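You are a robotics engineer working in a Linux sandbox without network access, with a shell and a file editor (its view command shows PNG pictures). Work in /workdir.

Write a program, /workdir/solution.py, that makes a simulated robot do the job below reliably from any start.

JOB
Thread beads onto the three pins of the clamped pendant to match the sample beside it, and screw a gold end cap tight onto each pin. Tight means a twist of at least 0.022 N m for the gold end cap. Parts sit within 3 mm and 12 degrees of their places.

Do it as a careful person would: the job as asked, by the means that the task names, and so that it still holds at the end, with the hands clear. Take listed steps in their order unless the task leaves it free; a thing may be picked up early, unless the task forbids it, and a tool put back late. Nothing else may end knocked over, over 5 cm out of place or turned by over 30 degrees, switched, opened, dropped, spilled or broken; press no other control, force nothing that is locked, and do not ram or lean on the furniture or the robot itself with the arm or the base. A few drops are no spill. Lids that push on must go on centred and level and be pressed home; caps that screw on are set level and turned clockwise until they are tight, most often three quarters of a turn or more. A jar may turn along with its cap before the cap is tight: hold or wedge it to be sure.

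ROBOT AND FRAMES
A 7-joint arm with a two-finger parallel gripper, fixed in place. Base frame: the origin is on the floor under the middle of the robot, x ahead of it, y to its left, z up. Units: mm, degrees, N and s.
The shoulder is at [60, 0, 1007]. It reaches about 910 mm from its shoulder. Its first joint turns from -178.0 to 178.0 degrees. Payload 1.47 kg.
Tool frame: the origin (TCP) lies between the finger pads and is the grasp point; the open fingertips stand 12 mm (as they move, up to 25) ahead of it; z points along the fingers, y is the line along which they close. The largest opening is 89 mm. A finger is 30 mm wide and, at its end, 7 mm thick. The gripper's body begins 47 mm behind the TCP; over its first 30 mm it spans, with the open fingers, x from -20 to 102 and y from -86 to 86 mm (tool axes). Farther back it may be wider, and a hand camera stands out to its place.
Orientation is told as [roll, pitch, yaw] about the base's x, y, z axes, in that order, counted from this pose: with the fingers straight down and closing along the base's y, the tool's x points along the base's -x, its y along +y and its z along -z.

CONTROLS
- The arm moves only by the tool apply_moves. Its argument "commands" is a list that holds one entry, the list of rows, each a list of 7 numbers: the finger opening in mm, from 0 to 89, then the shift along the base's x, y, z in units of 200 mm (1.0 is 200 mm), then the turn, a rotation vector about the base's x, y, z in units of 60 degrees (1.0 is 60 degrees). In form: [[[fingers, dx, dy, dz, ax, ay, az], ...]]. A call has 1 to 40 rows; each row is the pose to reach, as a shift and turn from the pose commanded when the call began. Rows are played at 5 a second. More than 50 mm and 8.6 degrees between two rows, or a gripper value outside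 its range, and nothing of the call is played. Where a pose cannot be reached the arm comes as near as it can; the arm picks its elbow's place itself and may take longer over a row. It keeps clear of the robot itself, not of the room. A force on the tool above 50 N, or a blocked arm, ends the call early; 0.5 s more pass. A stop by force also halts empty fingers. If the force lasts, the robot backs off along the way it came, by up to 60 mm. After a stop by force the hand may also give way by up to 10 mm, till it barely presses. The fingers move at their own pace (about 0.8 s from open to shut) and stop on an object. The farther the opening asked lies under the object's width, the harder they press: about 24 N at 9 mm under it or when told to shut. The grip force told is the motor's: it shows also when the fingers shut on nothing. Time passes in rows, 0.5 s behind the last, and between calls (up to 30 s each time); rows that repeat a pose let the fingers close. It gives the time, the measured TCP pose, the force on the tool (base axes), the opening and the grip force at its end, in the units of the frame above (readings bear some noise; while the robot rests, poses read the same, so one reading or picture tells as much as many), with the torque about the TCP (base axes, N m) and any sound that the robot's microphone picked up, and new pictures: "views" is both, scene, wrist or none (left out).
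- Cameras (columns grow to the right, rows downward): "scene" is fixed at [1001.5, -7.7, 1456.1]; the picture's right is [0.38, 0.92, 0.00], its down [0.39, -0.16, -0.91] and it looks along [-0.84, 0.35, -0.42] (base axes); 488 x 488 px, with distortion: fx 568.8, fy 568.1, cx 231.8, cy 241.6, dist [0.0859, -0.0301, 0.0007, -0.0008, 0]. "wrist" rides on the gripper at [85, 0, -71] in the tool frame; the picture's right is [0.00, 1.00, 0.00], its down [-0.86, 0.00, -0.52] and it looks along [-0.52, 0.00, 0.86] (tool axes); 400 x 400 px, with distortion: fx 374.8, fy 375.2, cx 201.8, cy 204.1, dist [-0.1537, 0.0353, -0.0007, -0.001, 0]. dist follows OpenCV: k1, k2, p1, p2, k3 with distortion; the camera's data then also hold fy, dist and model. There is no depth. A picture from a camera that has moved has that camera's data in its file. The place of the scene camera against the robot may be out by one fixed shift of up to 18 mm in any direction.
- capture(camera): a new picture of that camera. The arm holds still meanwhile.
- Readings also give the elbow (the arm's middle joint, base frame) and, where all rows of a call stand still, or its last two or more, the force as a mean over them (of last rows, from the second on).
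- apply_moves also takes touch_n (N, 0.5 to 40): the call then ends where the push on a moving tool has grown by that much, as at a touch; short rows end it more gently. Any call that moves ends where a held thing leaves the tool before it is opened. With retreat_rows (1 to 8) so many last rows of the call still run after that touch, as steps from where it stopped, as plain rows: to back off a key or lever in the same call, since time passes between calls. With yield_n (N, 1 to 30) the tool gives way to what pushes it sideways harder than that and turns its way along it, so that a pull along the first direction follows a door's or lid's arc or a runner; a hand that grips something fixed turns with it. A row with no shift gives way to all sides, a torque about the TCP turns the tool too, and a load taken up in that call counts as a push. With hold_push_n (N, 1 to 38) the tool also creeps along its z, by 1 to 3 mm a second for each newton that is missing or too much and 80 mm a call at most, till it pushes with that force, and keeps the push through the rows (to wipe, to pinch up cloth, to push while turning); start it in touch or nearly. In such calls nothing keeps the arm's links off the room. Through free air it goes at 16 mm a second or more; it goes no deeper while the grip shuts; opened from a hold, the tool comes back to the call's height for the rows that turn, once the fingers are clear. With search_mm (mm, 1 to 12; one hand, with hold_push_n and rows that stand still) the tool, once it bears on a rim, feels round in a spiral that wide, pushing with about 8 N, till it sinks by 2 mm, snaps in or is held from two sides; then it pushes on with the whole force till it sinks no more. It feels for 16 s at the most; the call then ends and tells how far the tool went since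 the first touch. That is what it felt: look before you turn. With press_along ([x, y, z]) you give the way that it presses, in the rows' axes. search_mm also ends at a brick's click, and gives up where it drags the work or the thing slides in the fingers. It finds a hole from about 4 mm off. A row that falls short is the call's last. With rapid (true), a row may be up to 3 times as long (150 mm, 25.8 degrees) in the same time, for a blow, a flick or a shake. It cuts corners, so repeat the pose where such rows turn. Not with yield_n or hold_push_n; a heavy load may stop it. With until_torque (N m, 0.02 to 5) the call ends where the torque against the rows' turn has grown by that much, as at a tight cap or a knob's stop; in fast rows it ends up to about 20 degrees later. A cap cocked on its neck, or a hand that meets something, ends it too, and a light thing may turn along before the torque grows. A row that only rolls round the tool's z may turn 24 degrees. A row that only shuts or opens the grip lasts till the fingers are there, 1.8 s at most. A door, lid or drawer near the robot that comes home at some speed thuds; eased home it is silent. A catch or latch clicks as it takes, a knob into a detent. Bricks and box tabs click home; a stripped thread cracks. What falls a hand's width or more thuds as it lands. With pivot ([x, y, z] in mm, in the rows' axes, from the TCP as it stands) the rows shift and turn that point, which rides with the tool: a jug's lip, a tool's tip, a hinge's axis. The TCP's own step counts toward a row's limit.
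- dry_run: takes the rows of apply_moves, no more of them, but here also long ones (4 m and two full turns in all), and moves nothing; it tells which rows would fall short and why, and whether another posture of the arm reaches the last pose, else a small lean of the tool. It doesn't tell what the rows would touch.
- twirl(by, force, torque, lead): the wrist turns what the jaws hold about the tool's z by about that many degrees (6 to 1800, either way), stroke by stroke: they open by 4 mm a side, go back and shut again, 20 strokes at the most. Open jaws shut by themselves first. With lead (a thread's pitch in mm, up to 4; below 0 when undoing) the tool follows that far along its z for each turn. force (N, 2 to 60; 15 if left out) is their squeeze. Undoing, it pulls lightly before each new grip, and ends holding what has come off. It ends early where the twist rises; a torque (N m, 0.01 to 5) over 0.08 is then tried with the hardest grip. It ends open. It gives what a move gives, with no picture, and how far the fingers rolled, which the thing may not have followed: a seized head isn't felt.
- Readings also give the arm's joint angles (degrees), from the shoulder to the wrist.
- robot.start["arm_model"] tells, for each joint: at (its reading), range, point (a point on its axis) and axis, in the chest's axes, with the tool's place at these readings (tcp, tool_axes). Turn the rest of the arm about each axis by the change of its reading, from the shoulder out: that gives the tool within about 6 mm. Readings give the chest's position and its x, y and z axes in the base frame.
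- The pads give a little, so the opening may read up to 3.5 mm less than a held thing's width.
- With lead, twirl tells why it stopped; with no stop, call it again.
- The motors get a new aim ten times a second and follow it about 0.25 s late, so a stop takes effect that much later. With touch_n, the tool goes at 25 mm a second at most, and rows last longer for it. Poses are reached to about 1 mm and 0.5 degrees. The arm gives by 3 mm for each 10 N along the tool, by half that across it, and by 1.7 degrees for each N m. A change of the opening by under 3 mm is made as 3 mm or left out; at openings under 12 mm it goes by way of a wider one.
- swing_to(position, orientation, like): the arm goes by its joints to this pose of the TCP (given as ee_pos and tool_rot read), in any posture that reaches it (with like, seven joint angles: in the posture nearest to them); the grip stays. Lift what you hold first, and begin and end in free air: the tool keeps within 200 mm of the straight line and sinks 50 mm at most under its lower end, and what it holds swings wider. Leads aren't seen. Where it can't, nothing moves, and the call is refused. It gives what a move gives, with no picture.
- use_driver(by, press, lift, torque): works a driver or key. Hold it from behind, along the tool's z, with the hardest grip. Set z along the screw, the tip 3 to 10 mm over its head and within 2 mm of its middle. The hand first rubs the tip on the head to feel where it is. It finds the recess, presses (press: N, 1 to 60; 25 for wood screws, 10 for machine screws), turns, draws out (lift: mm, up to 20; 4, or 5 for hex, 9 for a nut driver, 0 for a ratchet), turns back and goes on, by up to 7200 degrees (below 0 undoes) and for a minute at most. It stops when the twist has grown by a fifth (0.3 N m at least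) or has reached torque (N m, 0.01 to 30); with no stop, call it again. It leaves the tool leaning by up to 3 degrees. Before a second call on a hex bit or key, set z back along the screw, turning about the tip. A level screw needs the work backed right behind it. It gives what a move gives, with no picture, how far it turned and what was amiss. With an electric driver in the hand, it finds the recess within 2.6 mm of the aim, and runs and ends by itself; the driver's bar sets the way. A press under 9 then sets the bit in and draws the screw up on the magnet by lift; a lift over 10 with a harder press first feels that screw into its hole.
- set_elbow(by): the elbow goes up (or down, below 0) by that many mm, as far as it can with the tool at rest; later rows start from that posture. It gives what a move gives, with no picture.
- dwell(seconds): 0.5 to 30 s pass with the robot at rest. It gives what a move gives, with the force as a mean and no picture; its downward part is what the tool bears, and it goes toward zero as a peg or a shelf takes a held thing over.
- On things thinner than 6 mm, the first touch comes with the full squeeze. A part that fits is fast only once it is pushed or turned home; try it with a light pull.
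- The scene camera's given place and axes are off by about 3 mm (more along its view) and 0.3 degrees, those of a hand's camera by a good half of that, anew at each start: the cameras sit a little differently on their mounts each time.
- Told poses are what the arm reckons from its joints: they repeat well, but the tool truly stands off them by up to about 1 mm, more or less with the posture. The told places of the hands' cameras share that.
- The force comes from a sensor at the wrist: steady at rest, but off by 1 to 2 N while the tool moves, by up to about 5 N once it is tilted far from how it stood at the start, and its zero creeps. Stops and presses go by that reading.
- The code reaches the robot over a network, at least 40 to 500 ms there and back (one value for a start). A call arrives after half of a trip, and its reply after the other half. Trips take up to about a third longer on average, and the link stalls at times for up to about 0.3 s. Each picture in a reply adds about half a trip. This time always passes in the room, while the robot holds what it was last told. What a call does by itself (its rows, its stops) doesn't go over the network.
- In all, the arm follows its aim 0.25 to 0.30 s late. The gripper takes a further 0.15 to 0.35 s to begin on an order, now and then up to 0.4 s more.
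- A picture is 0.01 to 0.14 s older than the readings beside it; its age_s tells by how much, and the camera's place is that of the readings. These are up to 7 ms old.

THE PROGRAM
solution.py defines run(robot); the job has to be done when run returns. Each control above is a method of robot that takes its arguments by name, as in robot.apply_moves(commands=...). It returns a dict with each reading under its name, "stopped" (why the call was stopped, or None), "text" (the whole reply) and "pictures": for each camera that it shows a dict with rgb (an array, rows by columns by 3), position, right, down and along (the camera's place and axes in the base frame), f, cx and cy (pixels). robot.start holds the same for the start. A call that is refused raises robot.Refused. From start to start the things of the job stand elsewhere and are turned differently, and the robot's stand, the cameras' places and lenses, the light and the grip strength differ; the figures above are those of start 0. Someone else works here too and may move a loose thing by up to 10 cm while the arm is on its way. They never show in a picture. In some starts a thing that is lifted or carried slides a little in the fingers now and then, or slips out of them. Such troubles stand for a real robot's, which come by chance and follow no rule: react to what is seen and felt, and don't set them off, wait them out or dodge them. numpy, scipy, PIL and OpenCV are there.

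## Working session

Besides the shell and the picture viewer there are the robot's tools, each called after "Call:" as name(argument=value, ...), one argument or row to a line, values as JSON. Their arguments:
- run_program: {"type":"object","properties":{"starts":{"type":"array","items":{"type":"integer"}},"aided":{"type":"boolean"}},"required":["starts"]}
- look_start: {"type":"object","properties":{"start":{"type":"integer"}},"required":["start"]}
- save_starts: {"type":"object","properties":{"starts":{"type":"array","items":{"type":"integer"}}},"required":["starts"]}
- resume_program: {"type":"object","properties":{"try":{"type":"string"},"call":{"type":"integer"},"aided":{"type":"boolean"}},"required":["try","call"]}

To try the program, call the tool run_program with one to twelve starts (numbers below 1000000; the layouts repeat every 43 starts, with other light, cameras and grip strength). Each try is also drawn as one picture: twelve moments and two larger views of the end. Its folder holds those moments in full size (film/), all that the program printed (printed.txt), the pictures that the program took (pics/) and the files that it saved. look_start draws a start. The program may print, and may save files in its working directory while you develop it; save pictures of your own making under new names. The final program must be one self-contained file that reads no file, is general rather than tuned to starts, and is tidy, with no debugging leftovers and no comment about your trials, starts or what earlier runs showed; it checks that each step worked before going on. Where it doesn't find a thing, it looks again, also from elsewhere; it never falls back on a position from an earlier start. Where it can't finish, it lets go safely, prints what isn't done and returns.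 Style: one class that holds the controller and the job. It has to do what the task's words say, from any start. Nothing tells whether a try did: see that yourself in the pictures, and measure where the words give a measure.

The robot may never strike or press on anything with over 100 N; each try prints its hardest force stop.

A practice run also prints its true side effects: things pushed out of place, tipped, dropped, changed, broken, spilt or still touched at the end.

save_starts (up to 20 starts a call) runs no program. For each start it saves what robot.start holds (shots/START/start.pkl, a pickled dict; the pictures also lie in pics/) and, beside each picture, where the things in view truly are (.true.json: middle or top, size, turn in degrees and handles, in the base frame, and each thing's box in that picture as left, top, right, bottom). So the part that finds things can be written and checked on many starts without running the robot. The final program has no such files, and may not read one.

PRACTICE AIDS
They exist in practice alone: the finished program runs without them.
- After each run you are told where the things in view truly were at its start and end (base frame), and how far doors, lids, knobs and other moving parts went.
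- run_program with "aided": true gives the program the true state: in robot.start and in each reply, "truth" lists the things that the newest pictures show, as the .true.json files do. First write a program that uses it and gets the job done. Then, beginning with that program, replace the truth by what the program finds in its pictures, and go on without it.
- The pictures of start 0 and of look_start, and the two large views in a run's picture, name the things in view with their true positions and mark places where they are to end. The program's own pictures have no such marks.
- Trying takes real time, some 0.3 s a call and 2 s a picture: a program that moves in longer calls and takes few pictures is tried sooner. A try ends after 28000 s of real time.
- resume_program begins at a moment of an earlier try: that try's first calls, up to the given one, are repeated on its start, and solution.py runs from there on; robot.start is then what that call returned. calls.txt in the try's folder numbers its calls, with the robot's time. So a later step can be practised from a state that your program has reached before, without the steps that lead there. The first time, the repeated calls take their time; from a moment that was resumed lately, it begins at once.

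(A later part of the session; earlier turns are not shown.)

Call:
run_program(
  starts=[0,40,2,5],
  aided=true,
)

```text
start 0: the program ran to its end; ended at 897 s after 360 calls; force stops 0; side effects: none; picture: runs/020_start0/film.png
truly, at the start (base frame, mm): pink barrel bead middle [320.0, 232.0, 952.0], turned -29.0 degrees; teal cube bead middle [95.0, 334.0, 946.0], turned 38.0 degrees; white round bead middle [408.0, 348.0, 947.0], turned -165.0 degrees; silver ribbed bead middle [107.0, 467.0, 949.0], turned -78.0 degrees; purple hexagonal bead middle [412.0, 138.0, 949.0], turned 162.0 degrees; pink round bead middle [319.0, 397.0, 947.0], turned -4.0 degrees; blue barrel bead middle [288.0, 183.0, 952.0], turned -40.0 degrees; white cube bead middle [163.0, 501.0, 951.0], turned 158.0 degrees; pink barrel bead middle [327.0, 349.0, 947.0], turned -70.0 degrees; teal cube bead middle [176.0, 256.0, 946.0], turned 142.0 degrees; white round bead middle [61.0, 484.0, 947.0], turned 3.0 degrees; gold end cap middle [157.0, 419.0, 952.0], turned -45.0 degrees; gold end cap middle [480.0, 269.0, 947.0], turned 170.0 degrees; gold end cap middle [353.0, 195.0, 952.0], turned -49.0 degrees; sample pendant stand middle [426.0, 42.0, 1014.0], turned -51.0 degrees; pink cube bead middle [348.0, 124.0, 951.0], turned -29.0 degrees
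truly, at the end (base frame, mm): pink barrel bead middle [294.0, 289.0, 1017.0], turned -39.0 degrees; teal cube bead middle [246.0, 337.0, 1031.0], turned 88.0 degrees; white round bead middle [295.0, 288.0, 1045.0], turned 109.0 degrees; silver ribbed bead middle [270.0, 313.0, 1014.0], turned -77.0 degrees; purple hexagonal bead middle [270.0, 313.0, 1025.0], turned -122.0 degrees; pink round bead middle [270.0, 313.0, 1038.0], turned 86.0 degrees; blue barrel bead middle [270.0, 313.0, 1052.0], turned 124.0 degrees; white cube bead middle [271.0, 313.0, 1066.0], turned 179.0 degrees; pink barrel bead middle [246.0, 337.0, 1017.0], turned 1.0 degrees; teal cube bead middle [294.0, 289.0, 1031.0], turned 90.0 degrees; white round bead middle [246.0, 337.0, 1045.0], turned 3.0 degrees; gold end cap middle [155.0, 573.0, 947.0], turned -39.0 degrees; gold end cap middle [246.0, 337.0, 1060.0], turned -155.0 degrees; gold end cap middle [294.0, 288.0, 1059.0], turned 62.0 degrees; sponge middle [180.0, 668.0, 956.0]; tan leather gift tag middle [255.0, 559.0, 941.0], turned -45.0 degrees
truly, parts that move: bench scale tare button slides from 0 (shut) to 2 (open) mm: -0 at the start, -0 to -0 on the way, -0 at the end
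['# Not finished: an end cap would not catch on its pin.', '# Pin 1: 3 beads on, cap tight.', '# Pin 2: 5 beads on, cap not tight.', '# Pin 3: 3 beads on, cap not tight.'] 897.1

start 40: the program ran to its end; ended at 856 s after 397 calls; force stops 0; side effects: none; picture: runs/020_start40/film.png
truly, at the start (base frame, mm): pink barrel bead middle [489.0, 148.0, 947.0], turned 66.0 degrees; teal cube bead middle [341.0, 248.0, 951.0], turned -69.0 degrees; white round bead middle [485.0, -97.0, 952.0], turned 131.0 degrees; silver ribbed bead middle [371.0, 395.0, 944.0], turned 57.0 degrees; purple hexagonal bead middle [419.0, -193.0, 946.0], turned 160.0 degrees; pink round bead middle [442.0, 199.0, 952.0], turned -69.0 degrees; blue barrel bead middle [311.0, 8.0, 947.0], turned 7.0 degrees; white cube bead middle [478.0, 236.0, 947.0], turned 69.0 degrees; pink barrel bead middle [392.0, 198.0, 952.0], turned -69.0 degrees; teal cube bead middle [360.0, -53.0, 951.0], turned -66.0 degrees; white round bead middle [472.0, 378.0, 947.0], turned 105.0 degrees; gold end cap middle [391.0, 248.0, 952.0], turned -89.0 degrees; gold end cap middle [518.0, -105.0, 947.0], turned 170.0 degrees; gold end cap middle [407.0, -107.0, 951.0], turned 92.0 degrees; pink cube bead middle [363.0, -140.0, 951.0], turned -72.0 degrees; flocked bead board middle [414.0, -91.0, 942.0], turned -89.0 degrees
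truly, at the end (base frame, mm): pink barrel bead middle [413.0, 114.0, 1017.0], turned -85.0 degrees; teal cube bead middle [413.0, 114.0, 1031.0], turned -49.0 degrees; white round bead middle [412.0, 46.0, 1045.0], turned 146.0 degrees; silver ribbed bead middle [413.0, 79.0, 1014.0], turned 58.0 degrees; purple hexagonal bead middle [413.0, 80.0, 1025.0], turned -108.0 degrees; pink round bead middle [413.0, 80.0, 1038.0], turned -55.0 degrees; blue barrel bead middle [412.0, 80.0, 1052.0], turned -9.0 degrees; white cube bead middle [413.0, 80.0, 1066.0], turned 131.0 degrees; pink barrel bead middle [412.0, 46.0, 1017.0], turned 96.0 degrees; teal cube bead middle [412.0, 46.0, 1031.0], turned -49.0 degrees; white round bead middle [412.0, 114.0, 1045.0], turned -165.0 degrees; gold end cap middle [412.0, 46.0, 1059.0], turned -68.0 degrees; gold end cap middle [412.0, 80.0, 1081.0], turned -154.0 degrees; gold end cap middle [412.0, 114.0, 1059.0], turned 68.0 degrees; teal barrel bead middle [342.0, 198.0, 952.0], turned -69.0 degrees; purple round bead middle [480.0, -61.0, 952.0], turned 167.0 degrees
truly, parts that move: bench scale tare button slides from 0 (shut) to 2 (open) mm: -0 at the start, -0 to -0 on the way, -0 at the end
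['# Done: all beads are threaded and the three end caps are tight.'] 856.3

start 2: the program ran to its end; ended at 49 s after 21 calls; force stops 0; side effects: none; picture: runs/020_start2/film.png
truly, at the start (base frame, mm): pink barrel bead middle [333.0, 415.0, 947.0], turned -179.0 degrees; teal cube bead middle [89.0, 361.0, 951.0], turned 126.0 degrees; white round bead middle [369.0, 350.0, 947.0], turned -92.0 degrees; silver ribbed bead middle [-14.0, 509.0, 944.0], turned -78.0 degrees; purple hexagonal bead middle [476.0, 225.0, 946.0], turned -105.0 degrees; pink round bead middle [207.0, 391.0, 947.0], turned -134.0 degrees; blue barrel bead middle [296.0, 138.0, 947.0], turned 108.0 degrees; white cube bead middle [56.0, 516.0, 946.0], turned -34.0 degrees; pink barrel bead middle [232.0, 450.0, 947.0], turned 180.0 degrees; teal cube bead middle [208.0, 247.0, 946.0], turned -155.0 degrees; white round bead middle [10.0, 551.0, 947.0], turned -78.0 degrees; gold end cap middle [107.0, 420.0, 952.0], turned 63.0 degrees; gold end cap middle [504.0, 259.0, 947.0], turned -4.0 degrees; gold end cap middle [344.0, 218.0, 952.0], turned 28.0 degrees; teal barrel bead middle [130.0, 355.0, 952.0], turned -20.0 degrees; flocked bead board middle [124.0, 425.0, 942.0], turned -40.0 degrees
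truly, at the end (base frame, mm): pink barrel bead middle [333.0, 415.0, 947.0], turned -179.0 degrees; teal cube bead middle [89.0, 361.0, 951.0], turned 126.0 degrees; white round bead middle [369.0, 350.0, 947.0], turned -92.0 degrees; silver ribbed bead middle [-14.0, 509.0, 944.0], turned -78.0 degrees; purple hexagonal bead middle [476.0, 225.0, 946.0], turned -105.0 degrees; pink round bead middle [207.0, 391.0, 947.0], turned -134.0 degrees; blue barrel bead middle [296.0, 138.0, 947.0], turned 108.0 degrees; white cube bead middle [56.0, 516.0, 946.0], turned -34.0 degrees; pink barrel bead middle [232.0, 450.0, 947.0], turned 180.0 degrees; teal cube bead middle [208.0, 247.0, 946.0], turned -155.0 degrees; white round bead middle [10.0, 551.0, 947.0], turned -78.0 degrees; gold end cap middle [107.0, 420.0, 952.0], turned 63.0 degrees; gold end cap middle [504.0, 259.0, 947.0], turned -4.0 degrees; gold end cap middle [344.0, 218.0, 952.0], turned 28.0 degrees; teal barrel bead middle [130.0, 355.0, 952.0], turned -20.0 degrees; flocked bead board middle [124.0, 425.0, 942.0], turned -40.0 degrees
truly, parts that move: bench scale tare button slides from 0 (shut) to 2 (open) mm: -0 at the start, -0 to -0 on the way, -0 at the end
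['# Not finished: the pins could not be made out.'] 49.2

start 5: the program ran to its end; ended at 872 s after 343 calls; force stops 0; side effects: none; picture: runs/020_start5/film.png
truly, at the start (base frame, mm): pink barrel bead middle [258.0, 368.0, 947.0], turned -78.0 degrees; teal cube bead middle [57.0, 477.0, 951.0], turned -32.0 degrees; white round bead middle [398.0, 403.0, 947.0], turned 96.0 degrees; silver ribbed bead middle [9.0, 581.0, 944.0], turned -29.0 degrees; purple hexagonal bead middle [382.0, 280.0, 951.0], turned -27.0 degrees; pink round bead middle [210.0, 575.0, 947.0], turned 3.0 degrees; blue barrel bead middle [311.0, 281.0, 952.0], turned -27.0 degrees; white cube bead middle [110.0, 550.0, 951.0], turned 27.0 degrees; pink barrel bead middle [143.0, 501.0, 952.0], turned -145.0 degrees; teal cube bead middle [210.0, 340.0, 946.0], turned -148.0 degrees; white round bead middle [34.0, 619.0, 947.0], turned -87.0 degrees; gold end cap middle [68.0, 521.0, 952.0], turned -73.0 degrees; gold end cap middle [522.0, 282.0, 947.0], turned 89.0 degrees; gold end cap middle [357.0, 338.0, 952.0], turned 63.0 degrees; pink cube bead middle [346.0, 245.0, 951.0], turned -27.0 degrees; flocked bead board middle [348.0, 316.0, 942.0], turned -47.0 degrees
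truly, at the end (base frame, mm): pink barrel bead middle [259.0, 395.0, 1017.0], turned -97.0 degrees; teal cube bead middle [211.0, 443.0, 1031.0], turned -92.0 degrees; white round bead middle [258.0, 395.0, 1045.0], turned 6.0 degrees; silver ribbed bead middle [236.0, 418.0, 1014.0], turned -24.0 degrees; purple hexagonal bead middle [236.0, 419.0, 1025.0], turned 119.0 degrees; pink round bead middle [235.0, 419.0, 1038.0], turned -69.0 degrees; blue barrel bead middle [234.0, 419.0, 1052.0], turned -86.0 degrees; white cube bead middle [235.0, 419.0, 1066.0], turned 89.0 degrees; pink barrel bead middle [211.0, 443.0, 1017.0], turned -146.0 degrees; teal cube bead middle [258.0, 395.0, 1031.0], turned -1.0 degrees; white round bead middle [211.0, 443.0, 1045.0], turned 2.0 degrees; gold end cap middle [211.0, 443.0, 1059.0], turned 25.0 degrees; gold end cap middle [235.0, 419.0, 1081.0], turned 141.0 degrees; gold end cap middle [259.0, 395.0, 1059.0], turned -176.0 degrees; teal barrel bead middle [119.0, 420.0, 952.0], turned -18.0 degrees; purple round bead middle [350.0, 386.0, 952.0], turned -27.0 degrees
truly, parts that move: bench scale tare button slides from 0 (shut) to 2 (open) mm: -0 at the start, -0 to -0 on the way, -0 at the end
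['# Done: all beads are threaded and the three end caps are tight.'] 872.0
```

```bash
cd /workdir; cat runs/020_start2/calls.log | cut -c1-260
```

```text
1 swing  {'position': [284.23643620670725, 348.0895340670772, 1242.2628852827954], 'like': [57.26140944602117, -20.0, 0.0, 90.0, 0.0, 80.0, 0.0], 'orientation': [0.0, 31.0, -122.73859055397884]} t=2.3 p=[284.9, 347.6, 1242.4] r=[0.1, 31.1, -122.5] F=[-0.7, -0.
2 apply 6  t=4.1 p=[390.3, 292.0, 1252.3] r=[0.0, 31.1, -122.6] F=[-0.6, 0.0, 0.2] T=[-0.02, -0.06, -0.04] w=88.9/0.1 j=[35, -24, 1, 105, 12, 70, -23] e=1296  mean force: [-0.22, -0.11, 0.17] 
# view 0 ['look_down', 'find_clamp']
3 apply 6  t=5.9 p=[289.4, 356.6, 1252.4] r=[0.0, 31.1, -122.6] F=[-0.3, 0.2, 0.0] T=[-0.05, -0.04, -0.03] w=88.9/0.1 j=[37, -29, 13, 108, 11, 70, -8] e=1287  mean force: [-0.64, 0.33, 0.08] 
# view 1 ['look_down', 'find_clamp']
4 apply 6  t=7.8 p=[188.5, 421.3, 1252.6] r=[0.0, 31.1, -122.6] F=[0.1, 0.0, -0.3] T=[0.02, 0.0, 0.0] w=88.9/0.1 j=[38, -29, 27, 105, 9, 70, 7] e=1286  mean force: [-0.49, 0.26, -0.19] 
# view 2 ['look_down', 'find_clamp']
# clamp namespace(match=np.float32(0.6283864), turn=np.float64(136.0), place=array([240.27, 354.03, 947.9 ])) 947.9 [-0.01  0.01]
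5 apply 15  t=12.5 p=[200.3, 309.1, 1140.0] r=[0.0, 2.0, 142.6] F=[0.6, 0.2, -0.7] T=[-0.03, 0.06, 0.0] w=88.9/0.1 j=[13, -34, 36, 111, 17, 96, 84] e=1275  
6 apply 3  t=13.7 p=[201.9, 301.0, 1132.6] r=[0.0, 0.0, 136.2] F=[0.1, 0.1, 0.0] T=[-0.02, 0.03, 0.0] w=88.9/0.1 j=[12, -36, 35, 114, 19, 96, 87] e=1271  mean force: [0.09, 0.09, -0.06] 
# view 3 ['measure_pins', 'work']
7 apply 6  t=15.5 p=[291.9, 394.9, 1131.9] r=[-0.2, -0.2, 135.6] F=[0.1, -0.3, 0.1] T=[0.05, 0.02, 0.0] w=88.9/0.0 j=[4, -5, 53, 93, 4, 90, 101] e=1302  mean force: [0.9, 0.46, 0.34] 
# view 4 ['measure_pins', 'work']
8 apply 2  t=16.8 p=[291.5, 395.1, 1192.6] r=[0.0, 0.0, 135.6] F=[0.0, 0.4, 0.2] T=[-0.04, 0.01, -0.01] w=88.9/0.0 j=[6, 2, 56, 78, -2, 101, 106] e=1298  
9 swing  {'position': [250.1835003077312, 367.76136378154604, 1242.2628852827954], 'like': [62.70992906720538, -20.0, 0.0, 90.0, 0.0, 80.0, 0.0], 'orientation': [0.0, 31.0, -117.29007093279462]} t=19.7 p=[250.0, 367.7, 1242.3] r=[0.1, 30.8, -117.1] F=[-0.8, 0.
10 apply 8  t=21.9 p=[246.5, 360.1, 1132.5] r=[0.0, 0.1, -134.0] F=[-0.1, 0.0, 0.1] T=[-0.01, -0.01, 0.0] w=88.9/0.0 j=[40, -14, 19, 103, 4, 90, 13] e=1303  mean force: [0.0, -0.06, -0.29] 
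# view 5 ['measure_pins', 'work']
11 apply 16  t=25.7 p=[279.2, 407.6, 1132.6] r=[-0.1, 0.0, -44.0] F=[0.3, 0.1, 0.0] T=[-0.03, 0.04, 0.0] w=88.9/0.0 j=[45, -2, 16, 91, 0, 90, -75] e=1301  mean force: [0.29, 0.06, 0.05] 
# view 6 ['measure_pins', 'work']
12 apply 6  t=27.6 p=[188.6, 313.6, 1132.8] r=[-0.1, 0.0, -44.0] F=[0.2, 0.4, 0.2] T=[-0.06, 0.04, -0.01] w=88.9/0.0 j=[48, -26, 14, 114, 6, 92, -75] e=1292  mean force: [-0.29, -0.14, -0.06] 
# view 7 ['measure_pins', 'work']
# bias [-2.11 -0.02 -0.5  -0.1  -0.03 -0.06] [0.2  0.16 0.07 0.17 0.05 0.03]
# pins [ 258.52  324.15 1017.4   246.35  359.74 1017.4   210.58  372.05 1017.4 ] [-1.83  0.24  0.   -0.01 -0.04  0.12] 0.11918188002978525
13 apply 14  t=31.2 p=[198.9, 304.1, 1140.4] r=[0.2, 0.0, -137.9] F=[0.3, 0.3, -0.6] T=[-0.05, 0.04, -0.01] w=88.9/0.0 j=[27, -30, 26, 113, 13, 95, 9] e=1284  
14 apply 14  t=34.6 p=[208.6, 294.8, 1147.7] r=[0.1, 0.0, 135.9] F=[0.0, 0.0, -0.1] T=[0.01, 0.01, -0.01] w=88.9/0.1 j=[5, -37, 36, 111, 21, 100, 83] e=1267  mean force: [0.06, 0.1, 0.07] 
# view 8 ['measure_pins', 'work']
15 apply 6  t=36.4 p=[298.5, 387.9, 1147.5] r=[0.1, -0.1, 136.0] F=[0.2, 0.1, -0.1] T=[-0.02, 0.03, 0.0] w=88.9/0.1 j=[-5, -5, 60, 90, 4, 93, 99] e=1301  mean force: [0.67, 0.59, 0.33] 
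# view 9 ['measure_pins', 'work']
16 apply 2  t=37.4 p=[298.6, 387.7, 1192.2] r=[0.0, 0.0, 136.0] F=[0.1, -0.1, 0.2] T=[0.01, 0.02, -0.01] w=88.9/0.1 j=[-3, 2, 63, 78, -2, 101, 104] e=1299  
17 swing  {'position': [252.54556128225462, 366.53309225352893, 1242.2628852827954], 'like': [62.34121450567981, -20.0, 0.0, 90.0, 0.0, 80.0, 0.0], 'orientation': [0.0, 31.0, -117.6587854943202]} t=40.4 p=[252.4, 366.1, 1242.5] r=[-0.3, 31.1, -117.6] F=[-0.5, 
18 apply 8  t=42.6 p=[252.7, 367.0, 1147.4] r=[0.1, -0.1, -134.0] F=[-0.1, 0.2, -0.4] T=[-0.02, -0.02, 0.01] w=88.9/0.2 j=[40, -11, 19, 98, 3, 92, 13] e=1304  mean force: [0.01, 0.15, -0.12] 
# view 10 ['measure_pins', 'work']
19 apply 16  t=46.4 p=[272.3, 413.7, 1147.6] r=[0.0, -0.1, -44.1] F=[0.4, 0.1, -0.1] T=[-0.02, 0.07, 0.0] w=88.9/0.0 j=[44, 0, 18, 87, 0, 93, -73] e=1300  mean force: [0.34, 0.16, 0.09] 
# view 11 ['measure_pins', 'work']
20 apply 6  t=48.2 p=[182.0, 320.0, 1147.9] r=[0.0, -0.1, -44.1] F=[0.3, 0.0, 0.1] T=[0.01, 0.03, 0.0] w=88.9/0.1 j=[46, -25, 17, 110, 7, 94, -74] e=1293  mean force: [-0.27, -0.44, -0.06] 
# view 12 ['measure_pins', 'work']
# bias [-2.12 -0.23 -0.56 -0.05 -0.02 -0.08] [0.14 0.05 0.12 0.09 0.12 0.02]
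# pins [ 258.62  324.   1017.4   243.68  357.43 1017.4   210.57  372.04 1017.4 ] [-1.55  0.11  0.   -0.   -0.04  0.04] 0.09780266290741935
# Not finished: the pins could not be made out.
21 apply 1  t=49.2 p=[182.7, 320.1, 1182.1] r=[0.0, -0.1, -44.1] F=[0.1, 0.0, 0.0] T=[0.01, 0.01, -0.02] w=88.9/0.1 j=[45, -23, 17, 103, 6, 100, -74] e=1296  
```

```bash
cd /workdir; n=$(grep -n 'cap down' runs/020_start0/calls.log | head -1 | cut -d: -f1); tail -n +$((n-3)) runs/020_start0/calls.log | grep -v '^# view' | sed 's/ j=\[[^]]*\] e=[0-9]*//' | cut -c1-230 | head -120
```

```text
# in hand cap -0.2 1.51 -0.2 1.51 0.0
243 apply 4  t=599.2 p=[293.6, 288.0, 1088.6] r=[-0.1, 0.0, -45.2] F=[-0.2, 0.4, 0.9] T=[-0.06, -0.06, -0.01] w=12.1/23.6  
244 apply 11 {'touch_n': 4} t=601.8 p=[293.6, 288.3, 1079.5] r=[-0.1, 0.0, -45.2] F=[-0.4, 0.6, 1.2] T=[-0.06, -0.07, -0.01] w=12.1/24.2 stopped in row 9: the force on the tool changed by as much as was asked; the commanded pos  
# cap down to -4.1
245 apply 14 {'until_torque': 0.05} t=605.2 p=[294.4, 288.2, 1079.3] r=[0.0, -0.2, -154.6] F=[-0.5, 0.2, 1.3] T=[-0.09, -0.08, -0.01] w=12.1/24.4  
246 apply 14 {'until_torque': 0.05} t=608.7 p=[294.0, 287.7, 1079.3] r=[0.1, -0.1, 95.8] F=[-0.3, 0.0, 4.0] T=[-0.1, -0.07, -0.01] w=12.1/23.8  
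247 apply 4 {'touch_n': 3} t=610.1 p=[294.0, 287.7, 1079.3] r=[0.2, -0.1, 96.1] F=[-0.2, 0.5, 0.6] T=[-0.08, -0.07, -0.01] w=12.1/23.7 stopped in row 4: the force on the tool changed by as much as was asked; the commanded pos  
# caught True 0.0
248 apply 1  t=611.9 p=[294.0, 287.7, 1079.3] r=[0.2, -0.1, 96.1] F=[-0.4, 0.4, 0.9] T=[-0.07, -0.08, -0.01] w=17.6/0.0  mean force: [-0.31, 0.49, 0.92] 
249 apply 6  t=613.8 p=[293.6, 287.7, 1079.5] r=[0.0, -0.1, -129.1] F=[-0.2, 0.6, 1.2] T=[-0.09, -0.06, -0.01] w=17.6/0.0  
250 apply 6  t=615.7 p=[293.4, 288.0, 1079.2] r=[-0.1, -0.1, 5.8] F=[-0.2, 0.3, 1.0] T=[-0.06, -0.05, -0.01] w=17.6/0.1  
251 apply 1  t=616.9 p=[293.5, 288.0, 1079.3] r=[-0.1, 0.0, 5.8] F=[-2.8, 1.4, 1.1] T=[-0.08, -0.04, -0.01] w=12.4/20.0  mean force: [-0.97, 1.02, 1.04] 
252 apply 7 {'until_torque': 0.045} t=619.4 p=[294.2, 288.5, 1079.1] r=[0.0, -0.1, -129.3] F=[0.0, 2.8, 0.9] T=[-0.02, -0.12, -0.02] w=12.4/19.5  
253 apply 7 {'until_torque': 0.045} t=621.4 p=[294.0, 287.7, 1078.9] r=[0.0, -0.2, 95.4] F=[-0.4, 1.3, 0.9] T=[-0.08, -0.07, -0.01] w=12.4/19.4  
# stroke False [ 294.   287.7 1078.9  -84.6   -0.2] [-0.08, -0.07, -0.01] 19.4 12.4
254 apply 1  t=622.7 p=[294.0, 287.7, 1078.9] r=[0.0, -0.2, 95.6] F=[-0.2, 0.5, 1.0] T=[-0.08, -0.06, -0.01] w=18.4/0.0  mean force: [-0.38, 0.59, 0.9] 
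255 apply 6  t=624.5 p=[294.7, 287.0, 1079.3] r=[-0.2, -0.1, -129.1] F=[-0.4, 0.5, 0.8] T=[-0.09, -0.09, -0.02] w=18.4/0.0  
256 apply 6  t=626.4 p=[294.4, 286.9, 1079.1] r=[0.2, -0.1, 6.2] F=[-0.8, 0.5, 0.9] T=[-0.08, -0.13, -0.01] w=18.4/0.1  
257 apply 1  t=628.4 p=[293.9, 287.9, 1079.0] r=[0.3, -0.2, 6.2] F=[0.8, 3.6, 0.9] T=[-0.05, -0.1, -0.01] w=12.4/15.4  mean force: [0.08, 2.37, 0.84] 
258 apply 7 {'until_torque': 0.045} t=630.4 p=[293.7, 287.9, 1078.9] r=[0.1, 0.1, -128.9] F=[1.7, 3.4, 0.7] T=[-0.02, -0.09, -0.02] w=12.4/15.9  
259 apply 7 {'until_torque': 0.045} t=632.5 p=[293.7, 288.0, 1078.8] r=[-0.2, -0.3, 95.6] F=[1.5, 3.7, 0.9] T=[-0.04, -0.07, -0.01] w=12.4/14.8  
# stroke False [ 293.7  288.  1078.8  -84.4   -0.3] [-0.04, -0.07, -0.01] 14.8 12.4
260 apply 1  t=633.7 p=[293.4, 287.2, 1079.9] r=[0.0, 0.2, 96.1] F=[-0.4, 0.5, 1.0] T=[-0.08, -0.08, -0.01] w=18.4/0.1  mean force: [0.62, 1.94, 0.06] 
261 apply 6  t=635.6 p=[293.5, 287.5, 1079.5] r=[0.0, -0.1, -128.7] F=[-0.2, 0.1, 0.8] T=[-0.03, -0.05, -0.01] w=18.4/0.0  
262 apply 6  t=637.5 p=[293.5, 287.0, 1079.4] r=[0.2, -0.1, 5.9] F=[-0.3, 0.3, 0.8] T=[-0.06, -0.08, -0.01] w=18.4/0.1  
263 apply 1  t=639.4 p=[293.6, 287.9, 1079.3] r=[0.2, -0.1, 5.9] F=[-2.7, 1.6, 0.9] T=[-0.04, -0.04, -0.01] w=12.4/15.8  mean force: [-1.63, 1.69, 0.97] 
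264 apply 7 {'until_torque': 0.045} t=642.0 p=[294.0, 288.0, 1079.2] r=[0.0, 0.2, -129.2] F=[1.2, 4.0, 0.9] T=[0.01, -0.11, -0.02] w=12.4/15.4  
265 apply 7 {'until_torque': 0.045} t=644.4 p=[293.9, 287.9, 1079.1] r=[-0.2, -0.4, 95.4] F=[0.6, 3.5, 0.9] T=[-0.05, -0.07, 0.0] w=12.4/15.6  
# stroke False [ 293.9  287.9 1079.1  -84.6   -0.4] [-0.05, -0.07, 0.0] 15.6 12.4
266 apply 1  t=645.6 p=[294.1, 287.5, 1078.9] r=[0.1, 0.1, 95.9] F=[-0.3, 0.5, 0.9] T=[-0.07, -0.07, -0.01] w=18.4/0.0  mean force: [-0.1, 1.31, 0.72] 
267 apply 6  t=647.5 p=[294.1, 287.5, 1078.9] r=[-0.2, 0.0, -128.8] F=[-0.5, 0.5, 0.8] T=[-0.09, -0.08, -0.01] w=18.4/0.1  
268 apply 6  t=649.4 p=[293.6, 287.8, 1079.1] r=[0.1, -0.3, 6.2] F=[-0.5, 0.6, 0.7] T=[-0.1, -0.08, -0.01] w=18.4/0.1  
269 apply 1  t=650.9 p=[293.6, 287.9, 1079.0] r=[0.1, -0.3, 6.0] F=[-0.5, 0.5, 1.2] T=[-0.06, -0.07, -0.02] w=12.4/15.7  mean force: [-0.33, 0.73, 1.02] 
270 apply 7 {'until_torque': 0.045} t=652.5 p=[294.0, 287.8, 1078.9] r=[0.2, 0.0, -60.1] F=[-0.1, 0.4, 1.0] T=[-0.06, -0.09, -0.02] w=12.4/16.2 stopped in row 5: the torque grew by the amount asked; the commanded pose is now the m
# stroke False [ 294.   287.8 1078.9  119.9    0. ] [-0.06, -0.09, -0.02] 16.2 12.4
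271 apply 1  t=653.7 p=[294.0, 287.8, 1078.9] r=[0.2, 0.0, -60.1] F=[-0.4, 0.4, 0.9] T=[-0.06, -0.08, -0.01] w=17.6/0.1  mean force: [-0.33, 0.35, 0.96] 
272 apply 4  t=655.2 p=[293.7, 288.0, 1078.9] r=[0.2, -0.1, -130.4] F=[-0.5, 0.0, 0.6] T=[-0.01, -0.09, 0.0] w=17.6/0.1  
273 apply 1  t=656.5 p=[293.9, 288.0, 1079.2] r=[0.2, 0.0, -130.3] F=[-0.4, 0.5, 0.9] T=[-0.06, -0.08, 0.0] w=12.4/15.4  mean force: [-0.47, 0.5, 0.9] 
274 apply 8 {'until_torque': 0.045} t=658.2 p=[294.0, 288.1, 1079.1] r=[0.2, -0.1, -139.7] F=[-0.3, 0.5, 0.9] T=[-0.08, -0.08, -0.04] w=12.4/14.8 stopped in row 4: the torque grew by the amount asked; the commanded pose is now the
# stroke True [ 294.   288.1 1079.1   40.3   -0.1] [-0.08, -0.08, -0.04] 14.8 12.4
275 apply 2  t=659.4 p=[294.0, 288.1, 1079.1] r=[0.2, -0.1, -139.6] F=[-0.5, 0.4, 0.9] T=[-0.07, -0.1, -0.01] w=18.4/0.0  mean force: [-0.4, 0.43, 0.87] 
276 apply 2  t=660.5 p=[293.7, 288.0, 1123.6] r=[0.2, -0.1, -139.7] F=[-0.4, 0.5, 0.9] T=[-0.07, -0.09, -0.01] w=18.4/0.0  
277 apply 11  t=663.4 p=[482.2, 207.8, 1037.4] r=[-0.1, -0.1, -135.3] F=[-0.3, 0.4, 0.8] T=[-0.06, -0.08, -0.01] w=87.7/0.1  mean force: [-0.11, 0.57, 0.5] 
278 apply 6  t=665.3 p=[476.6, 315.5, 1012.1] r=[-0.1, -0.2, -135.3] F=[-0.3, 0.5, 0.8] T=[-0.08, -0.08, 0.0] w=87.7/0.0  mean force: [-0.12, 1.0, 0.81] 
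# inspect gold [480.97 268.38 948.2 ] cap standing [479.55 268.6  946.12   0.     0.     0.  ] -0.2 0.78 | cap leaning 0.51
# grip [479.55 268.6  965.42  15.     0.  ] [ 0.   0.  19.3] True 0  4 room 76.8 0.03
# entry [479.55 268.6  987.42  15.     0.  ]
279 apply 7  t=668.8 p=[479.7, 268.6, 987.5] r=[0.0, -0.1, -165.0] F=[-0.3, 0.6, 0.8] T=[-0.09, -0.08, 0.0] w=21.2/0.0  
280 apply 2  t=669.9 p=[479.7, 268.8, 987.9] r=[0.0, 0.0, -164.9] F=[-0.3, 0.4, 0.9] T=[-0.05, -0.07, 0.0] w=21.2/0.0  
#T gold end cap [480.0, 269.0, 947.0] local [ 0.3 -0.1 40.9] yaw 170.0 tilt 0
# hover [-0.16 -0.08] 0.8
281 apply 10 {'touch_n': 4} t=672.7 p=[479.8, 268.7, 964.8] r=[0.0, -0.1, -164.9] F=[-0.3, 0.5, 0.8] T=[-0.07, -0.07, 0.0] w=21.2/0.1  
282 apply 2  t=674.2 p=[479.8, 268.8, 964.9] r=[0.0, -0.1, -164.9] F=[-0.3, 0.4, 0.8] T=[-0.06, -0.07, -0.01] w=12.1/24.1  mean force: [-0.33, 0.49, 0.8] 
# gripped [-0.26  0.   18.78] 12.1
283 apply 1  t=675.2 p=[479.7, 268.6, 987.3] r=[0.0, -0.1, -164.9] F=[-0.2, 0.4, 0.7] T=[-0.07, -0.06, -0.01] w=12.1/24.5  
284 apply 18  t=679.5 p=[258.9, 296.7, 1128.3] r=[0.1, 0.0, -66.2] F=[-0.1, 0.4, 0.5] T=[-0.06, -0.04, -0.01] w=12.1/23.9  
285 apply 6  t=681.4 p=[211.3, 301.9, 1101.2] r=[-0.1, 0.5, -45.3] F=[-0.3, 0.5, 0.7] T=[-0.07, -0.08, 0.0] w=12.1/24.4  mean force: [-0.08, 0.66, 0.36] 
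#T gold end cap [211.0, 302.0, 1083.0] local [ 0.1 -0.1 18.2] yaw -70.0 tilt 0
# in hand cap -0.1 0.73 -0.1 0.73 0.0
286 apply 4  t=682.9 p=[245.8, 336.5, 1088.8] r=[0.2, 0.0, -45.3] F=[-0.3, 0.5, 0.8] T=[-0.08, -0.08, 0.0] w=12.1/23.8  
287 apply 11 {'touch_n': 4} t=685.8 p=[245.4, 336.3, 1079.4] r=[0.1, 0.0, -45.3] F=[-1.0, -0.5, 4.1] T=[-0.12, -0.03, 0.0] w=12.1/24.0  
# cap down to -4.4
288 apply 14 {'until_torque': 0.05} t=689.2 p=[246.3, 336.2, 1078.9] r=[0.2, 0.3, -153.2] F=[-1.3, -1.5, 6.6] T=[-0.08, -0.07, -0.01] w=12.1/23.7  
289 apply 13 {'until_torque': 0.05} t=692.5 p=[246.2, 335.5, 1079.1] r=[-0.2, 0.0, 106.2] F=[-1.2, -0.8, 6.8] T=[-0.14, 0.0, 0.0] w=12.1/23.9  
290 apply 4 {'touch_n': 3} t=694.0 p=[246.2, 335.5, 1079.1] r=[-0.2, 0.1, 106.1] F=[0.2, 1.0, -1.3] T=[-0.1, -0.07, -0.01] w=12.1/23.5  
# caught False 0.0
291 apply 1  t=695.1 p=[246.5, 335.3, 1098.9] r=[0.0, 0.1, 106.1] F=[-0.5, 0.5, 0.8] T=[-0.08, -0.09, -0.01] w=0.0/18.4 stopped in row 1: the held thing left the tool; the commanded pose is now the measured one  
292 apply 2  t=697.1 p=[246.5, 335.4, 1099.1] r=[0.1, 0.1, 106.1] F=[-0.3, 0.6, 0.7] T=[-0.1, -0.08, -0.01] w=88.0/0.0  mean force: [-0.34, 0.65, 0.74] 
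293 apply 1  t=698.0 p=[246.4, 335.2, 1109.0] r=[0.0, 0.1, 106.1] F=[-0.6, 0.3, 0.6] T=[-0.06, -0.11, 0.0] w=88.0/0.1  
294 apply 15  t=701.7 p=[175.1, 354.0, 1076.2] r=[0.1, 0.2, -156.1] F=[-0.2, 0.5, 0.6] T=[-0.08, -0.06, 0.0] w=88.0/0.1  
295 apply 6  t=703.6 p=[159.9, 359.0, 1036.7] r=[-0.1, 0.0, -135.3] F=[-0.3, 0.6, 0.7] T=[-0.09, -0.08, 0.0] w=88.0/0.0  mean force: [-0.16, 0.77, 0.34] 
#T teal barrel bead [157.0, 348.0, 952.0] local [-9.8  5.9 84.7] yaw -25.0 tilt 0
296 apply 8  t=706.0 p=[154.7, 466.1, 1012.4] r=[-0.1, 0.0, -135.3] F=[-0.4, 0.5, 0.8] T=[-0.07, -0.09, 0.0] w=88.0/0.1  mean force: [-0.16, 0.78, 0.36] 
# inspect gold [156.98 417.71 948.2 ] cap standing [157.08 417.88 950.88   0.     0.     0.  ] 4.6 0.74 | cap lying 0.5
# grip [157.08 417.88 970.18  45.     0.  ] [ 0.   0.  19.3] True 0  9 room 25.5 0.12
# entry [157.08 417.88 992.18  45.     0.  ]
297 apply 4  t=709.3 p=[157.2, 417.3, 992.6] r=[0.1, -0.1, -135.1] F=[-0.4, 0.5, 0.7] T=[-0.08, -0.09, 0.0] w=21.2/0.0  
298 apply 2  t=710.4 p=[157.3, 417.4, 992.6] r=[0.1, -0.1, -135.2] F=[-0.4, 0.4, 0.7] T=[-0.07, -0.08, 0.0] w=21.2/0.0  
#T gold end cap [157.0, 419.0, 952.0] local [ 1.  -1.4 40.6] yaw -45.0 tilt 0
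# hover [-0.18 -0.14] 0.71
299 apply 10 {'touch_n': 4} t=713.1 p=[157.7, 417.7, 969.7] r=[0.1, -0.1, -135.1] F=[-0.3, 0.4, 0.7] T=[-0.06, -0.07, 0.0] w=21.2/0.1  
300 apply 2  t=714.8 p=[157.7, 417.7, 969.8] r=[0.1, -0.1, -135.1] F=[-0.3, 0.5, 0.9] T=[-0.07, -0.07, 0.01] w=12.4/23.6  mean force: [-0.27, 0.52, 0.8] 
# gripped [-0.28 -0.   18.92] 12.4
301 apply 1  t=715.6 p=[156.4, 417.7, 991.7] r=[0.1, -0.1, -135.2] F=[-0.2, 0.4, 0.7] T=[-0.07, -0.07, 0.0] w=12.4/23.3  
302 apply 16  t=719.5 p=[211.8, 302.2, 1101.4] r=[-0.3, 0.1, -45.3] F=[-0.3, 0.6, 0.6] T=[-0.1, -0.08, 0.0] w=12.4/24.6  mean force: [-0.42, 0.47, 0.72] 
#T gold end cap [212.0, 302.0, 1084.0] local [-0.3  0.1 17.4] yaw 45.0 tilt 0
# in hand cap -0.4 0.7 -0.4 0.7 0.0
303 apply 4  t=721.1 p=[245.7, 336.9, 1092.4] r=[0.3, -0.1, -44.8] F=[-1.3, -0.2, 6.0] T=[-0.12, -0.03, 0.0] w=12.4/24.3  
304 apply 13 {'touch_n': 4} t=722.2 p=[245.9, 337.0, 1092.5] r=[0.1, 0.0, -44.8] F=[0.0, 0.6, 1.3] T=[-0.08, -0.08, 0.0] w=12.4/23.4 stopped in row 2: the force on the tool changed by as much as was asked; the commanded pos  
# cap down to 8.7
305 apply 3 {'hold_push_n': 4, 'search_mm': 3} t=739.2 p=[243.2, 338.6, 1092.4] r=[-0.5, -0.3, -45.1] F=[-0.6, -0.6, 4.4] T=[-0.14, -0.05, 0.0] w=12.4/23.9  mean force: [-0.26, 0.46, 4.69]  the tool went since the first touch: [-2
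# searched 8.6 [-2.2   2.09]
306 apply 14 {'until_torque': 0.05} t=742.7 p=[245.3, 339.2, 1092.2] r=[-0.3, 0.1, -153.0] F=[1.8, 0.5, 6.0] T=[-0.14, -0.08, 0.0] w=12.4/23.8  
307 apply 13 {'until_torque': 0.05} t=745.9 p=[245.7, 338.0, 1092.4] r=[-0.7, 0.0, 106.9] F=[1.7, 0.5, 6.2] T=[-0.13, -0.08, 0.0] w=12.4/23.7  
308 apply 4 {'touch_n': 3} t=747.5 p=[243.9, 338.4, 1093.6] r=[0.3, 0.1, 106.8] F=[0.0, 0.7, 0.6] T=[-0.11, -0.03, 0.0] w=12.4/23.8  
# caught False 1.199999999999818
309 apply 1  t=748.4 p=[244.5, 337.9, 1097.6] r=[0.3, 0.1, 106.8] F=[-0.1, 0.6, 0.7] T=[-0.1, -0.04, -0.01] w=12.4/23.9  
310 apply 14  t=752.2 p=[154.8, 571.9, 985.2] r=[-0.1, -0.1, 170.5] F=[-0.1, 0.6, 0.6] T=[-0.09, -0.05, -0.01] w=12.4/24.0  
311 apply 16 {'touch_n': 3.0} t=755.4 p=[155.5, 572.0, 964.3] r=[-0.1, -0.1, 170.5] F=[-0.1, 0.6, 1.2] T=[-0.15, -0.04, 0.0] w=12.4/23.9 stopped in row 13: the force on the tool changed by as much as was asked; the commanded po  
# set down [154.88 572.1  945.5 ] 0.6738571980664574
312 apply 2  t=756.9 p=[155.5, 572.0, 964.3] r=[-0.1, -0.1, 170.5] F=[0.0, 0.8, 1.1] T=[-0.1, -0.05, 0.0] w=21.6/0.1  mean force: [-0.05, 0.83, 1.06] 
313 apply 1  t=757.9 p=[155.9, 571.7, 989.6] r=[-0.1, -0.1, 170.5] F=[0.0, 0.6, 0.7] T=[-0.1, -0.02, -0.01] w=21.6/0.1  
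314 apply 5  t=759.8 p=[149.2, 532.0, 1183.3] r=[0.0, -0.1, 170.5] F=[-0.2, 0.5, 1.0] T=[-0.08, -0.04, -0.01] w=88.0/0.0  
315 swing  {'position': [93.11352275520599, 412.3650299289912, 1242.3628852827953], 'like': [85.38130564152019, -20.0, 0.0, 90.0, 0.0, 80.0, 0.0], 'orientation': [0.0, 31.0, -94.61869435847981]} t=762.8 p=[92.4, 412.3, 1242.2] r=[
316 apply 15  t=766.8 p=[102.8, 531.0, 1047.9] r=[0.1, 1.9, 171.6] F=[0.1, 0.7, 0.7] T=[-0.1, -0.01, -0.01] w=88.0/0.0  
317 apply 3  t=768.0 p=[103.1, 539.3, 1034.9] r=[0.0, 0.1, 164.8] F=[0.1, 0.7, 0.6] T=[-0.11, -0.01, -0.01] w=88.0/0.0  mean force: [0.12, 0.98, 0.43] 
318 apply 6  t=770.0 p=[194.3, 597.4, 1008.7] r=[0.0, 0.1, 164.9] F=[0.1, 0.8, 0.8] T=[-0.11, -0.02, 0.0] w=88.0/0.1  mean force: [0.48, 1.03, 0.59] 
# inspect gold [156.22 571.26 948.2 ] cap standing [155.41 572.01 945.85   0.     0.     0.  ] -0.5 0.79 | cap lying 0.51
# grip [155.41 572.01 965.15 -30.     0.  ] [ 0.   0.  19.3] True 0  11 room 99.0 0.13
# entry [155.41 572.01 987.15 -30.     0.  ]
319 apply 5  t=773.0 p=[155.4, 571.8, 987.2] r=[0.0, 0.2, 149.8] F=[-0.1, 0.8, 0.7] T=[-0.11, -0.03, 0.0] w=20.9/0.0  
320 apply 2  t=774.1 p=[155.2, 572.1, 987.2] r=[0.0, 0.1, 149.9] F=[-0.1, 0.8, 0.7] T=[-0.12, -0.04, 0.0] w=20.9/0.2  
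#T gold end cap [155.0, 573.0, 947.0] local [-0.7 -0.7 40.2] yaw -99.0 tilt 0
# hover [-0.27 -0.14] 0.83
321 apply 10 {'touch_n': 4} t=776.9 p=[155.2, 572.6, 965.2] r=[0.0, 0.2, 149.9] F=[0.0, 0.7, 0.5] T=[-0.1, -0.02, 0.0] w=20.9/0.0  
322 apply 2  t=778.6 p=[155.2, 572.6, 965.3] r=[0.0, 0.1, 149.9] F=[0.0, 0.7, 0.6] T=[-0.12, -0.02, 0.0] w=12.4/24.0  mean force: [0.03, 0.72, 0.6] 
# gripped [ 0.45  0.   19.46] 12.4
323 apply 1  t=779.6 p=[155.2, 572.2, 986.6] r=[0.0, 0.1, 149.9] F=[0.1, 0.7, 0.6] T=[-0.11, -0.01, -0.01] w=12.4/23.9  
324 apply 15  t=783.2 p=[187.2, 419.1, 1072.2] r=[-0.2, -0.3, -116.9] F=[-0.3, 0.6, 0.8] T=[-0.1, -0.06, 0.0] w=12.4/23.8  
325 apply 12  t=786.3 p=[212.4, 301.7, 1101.5] r=[-0.3, -0.2, -45.2] F=[0.1, 0.8, 0.5] T=[-0.11, -0.01, 0.0] w=12.4/23.9  mean force: [0.0, 0.43, 0.54] 
```

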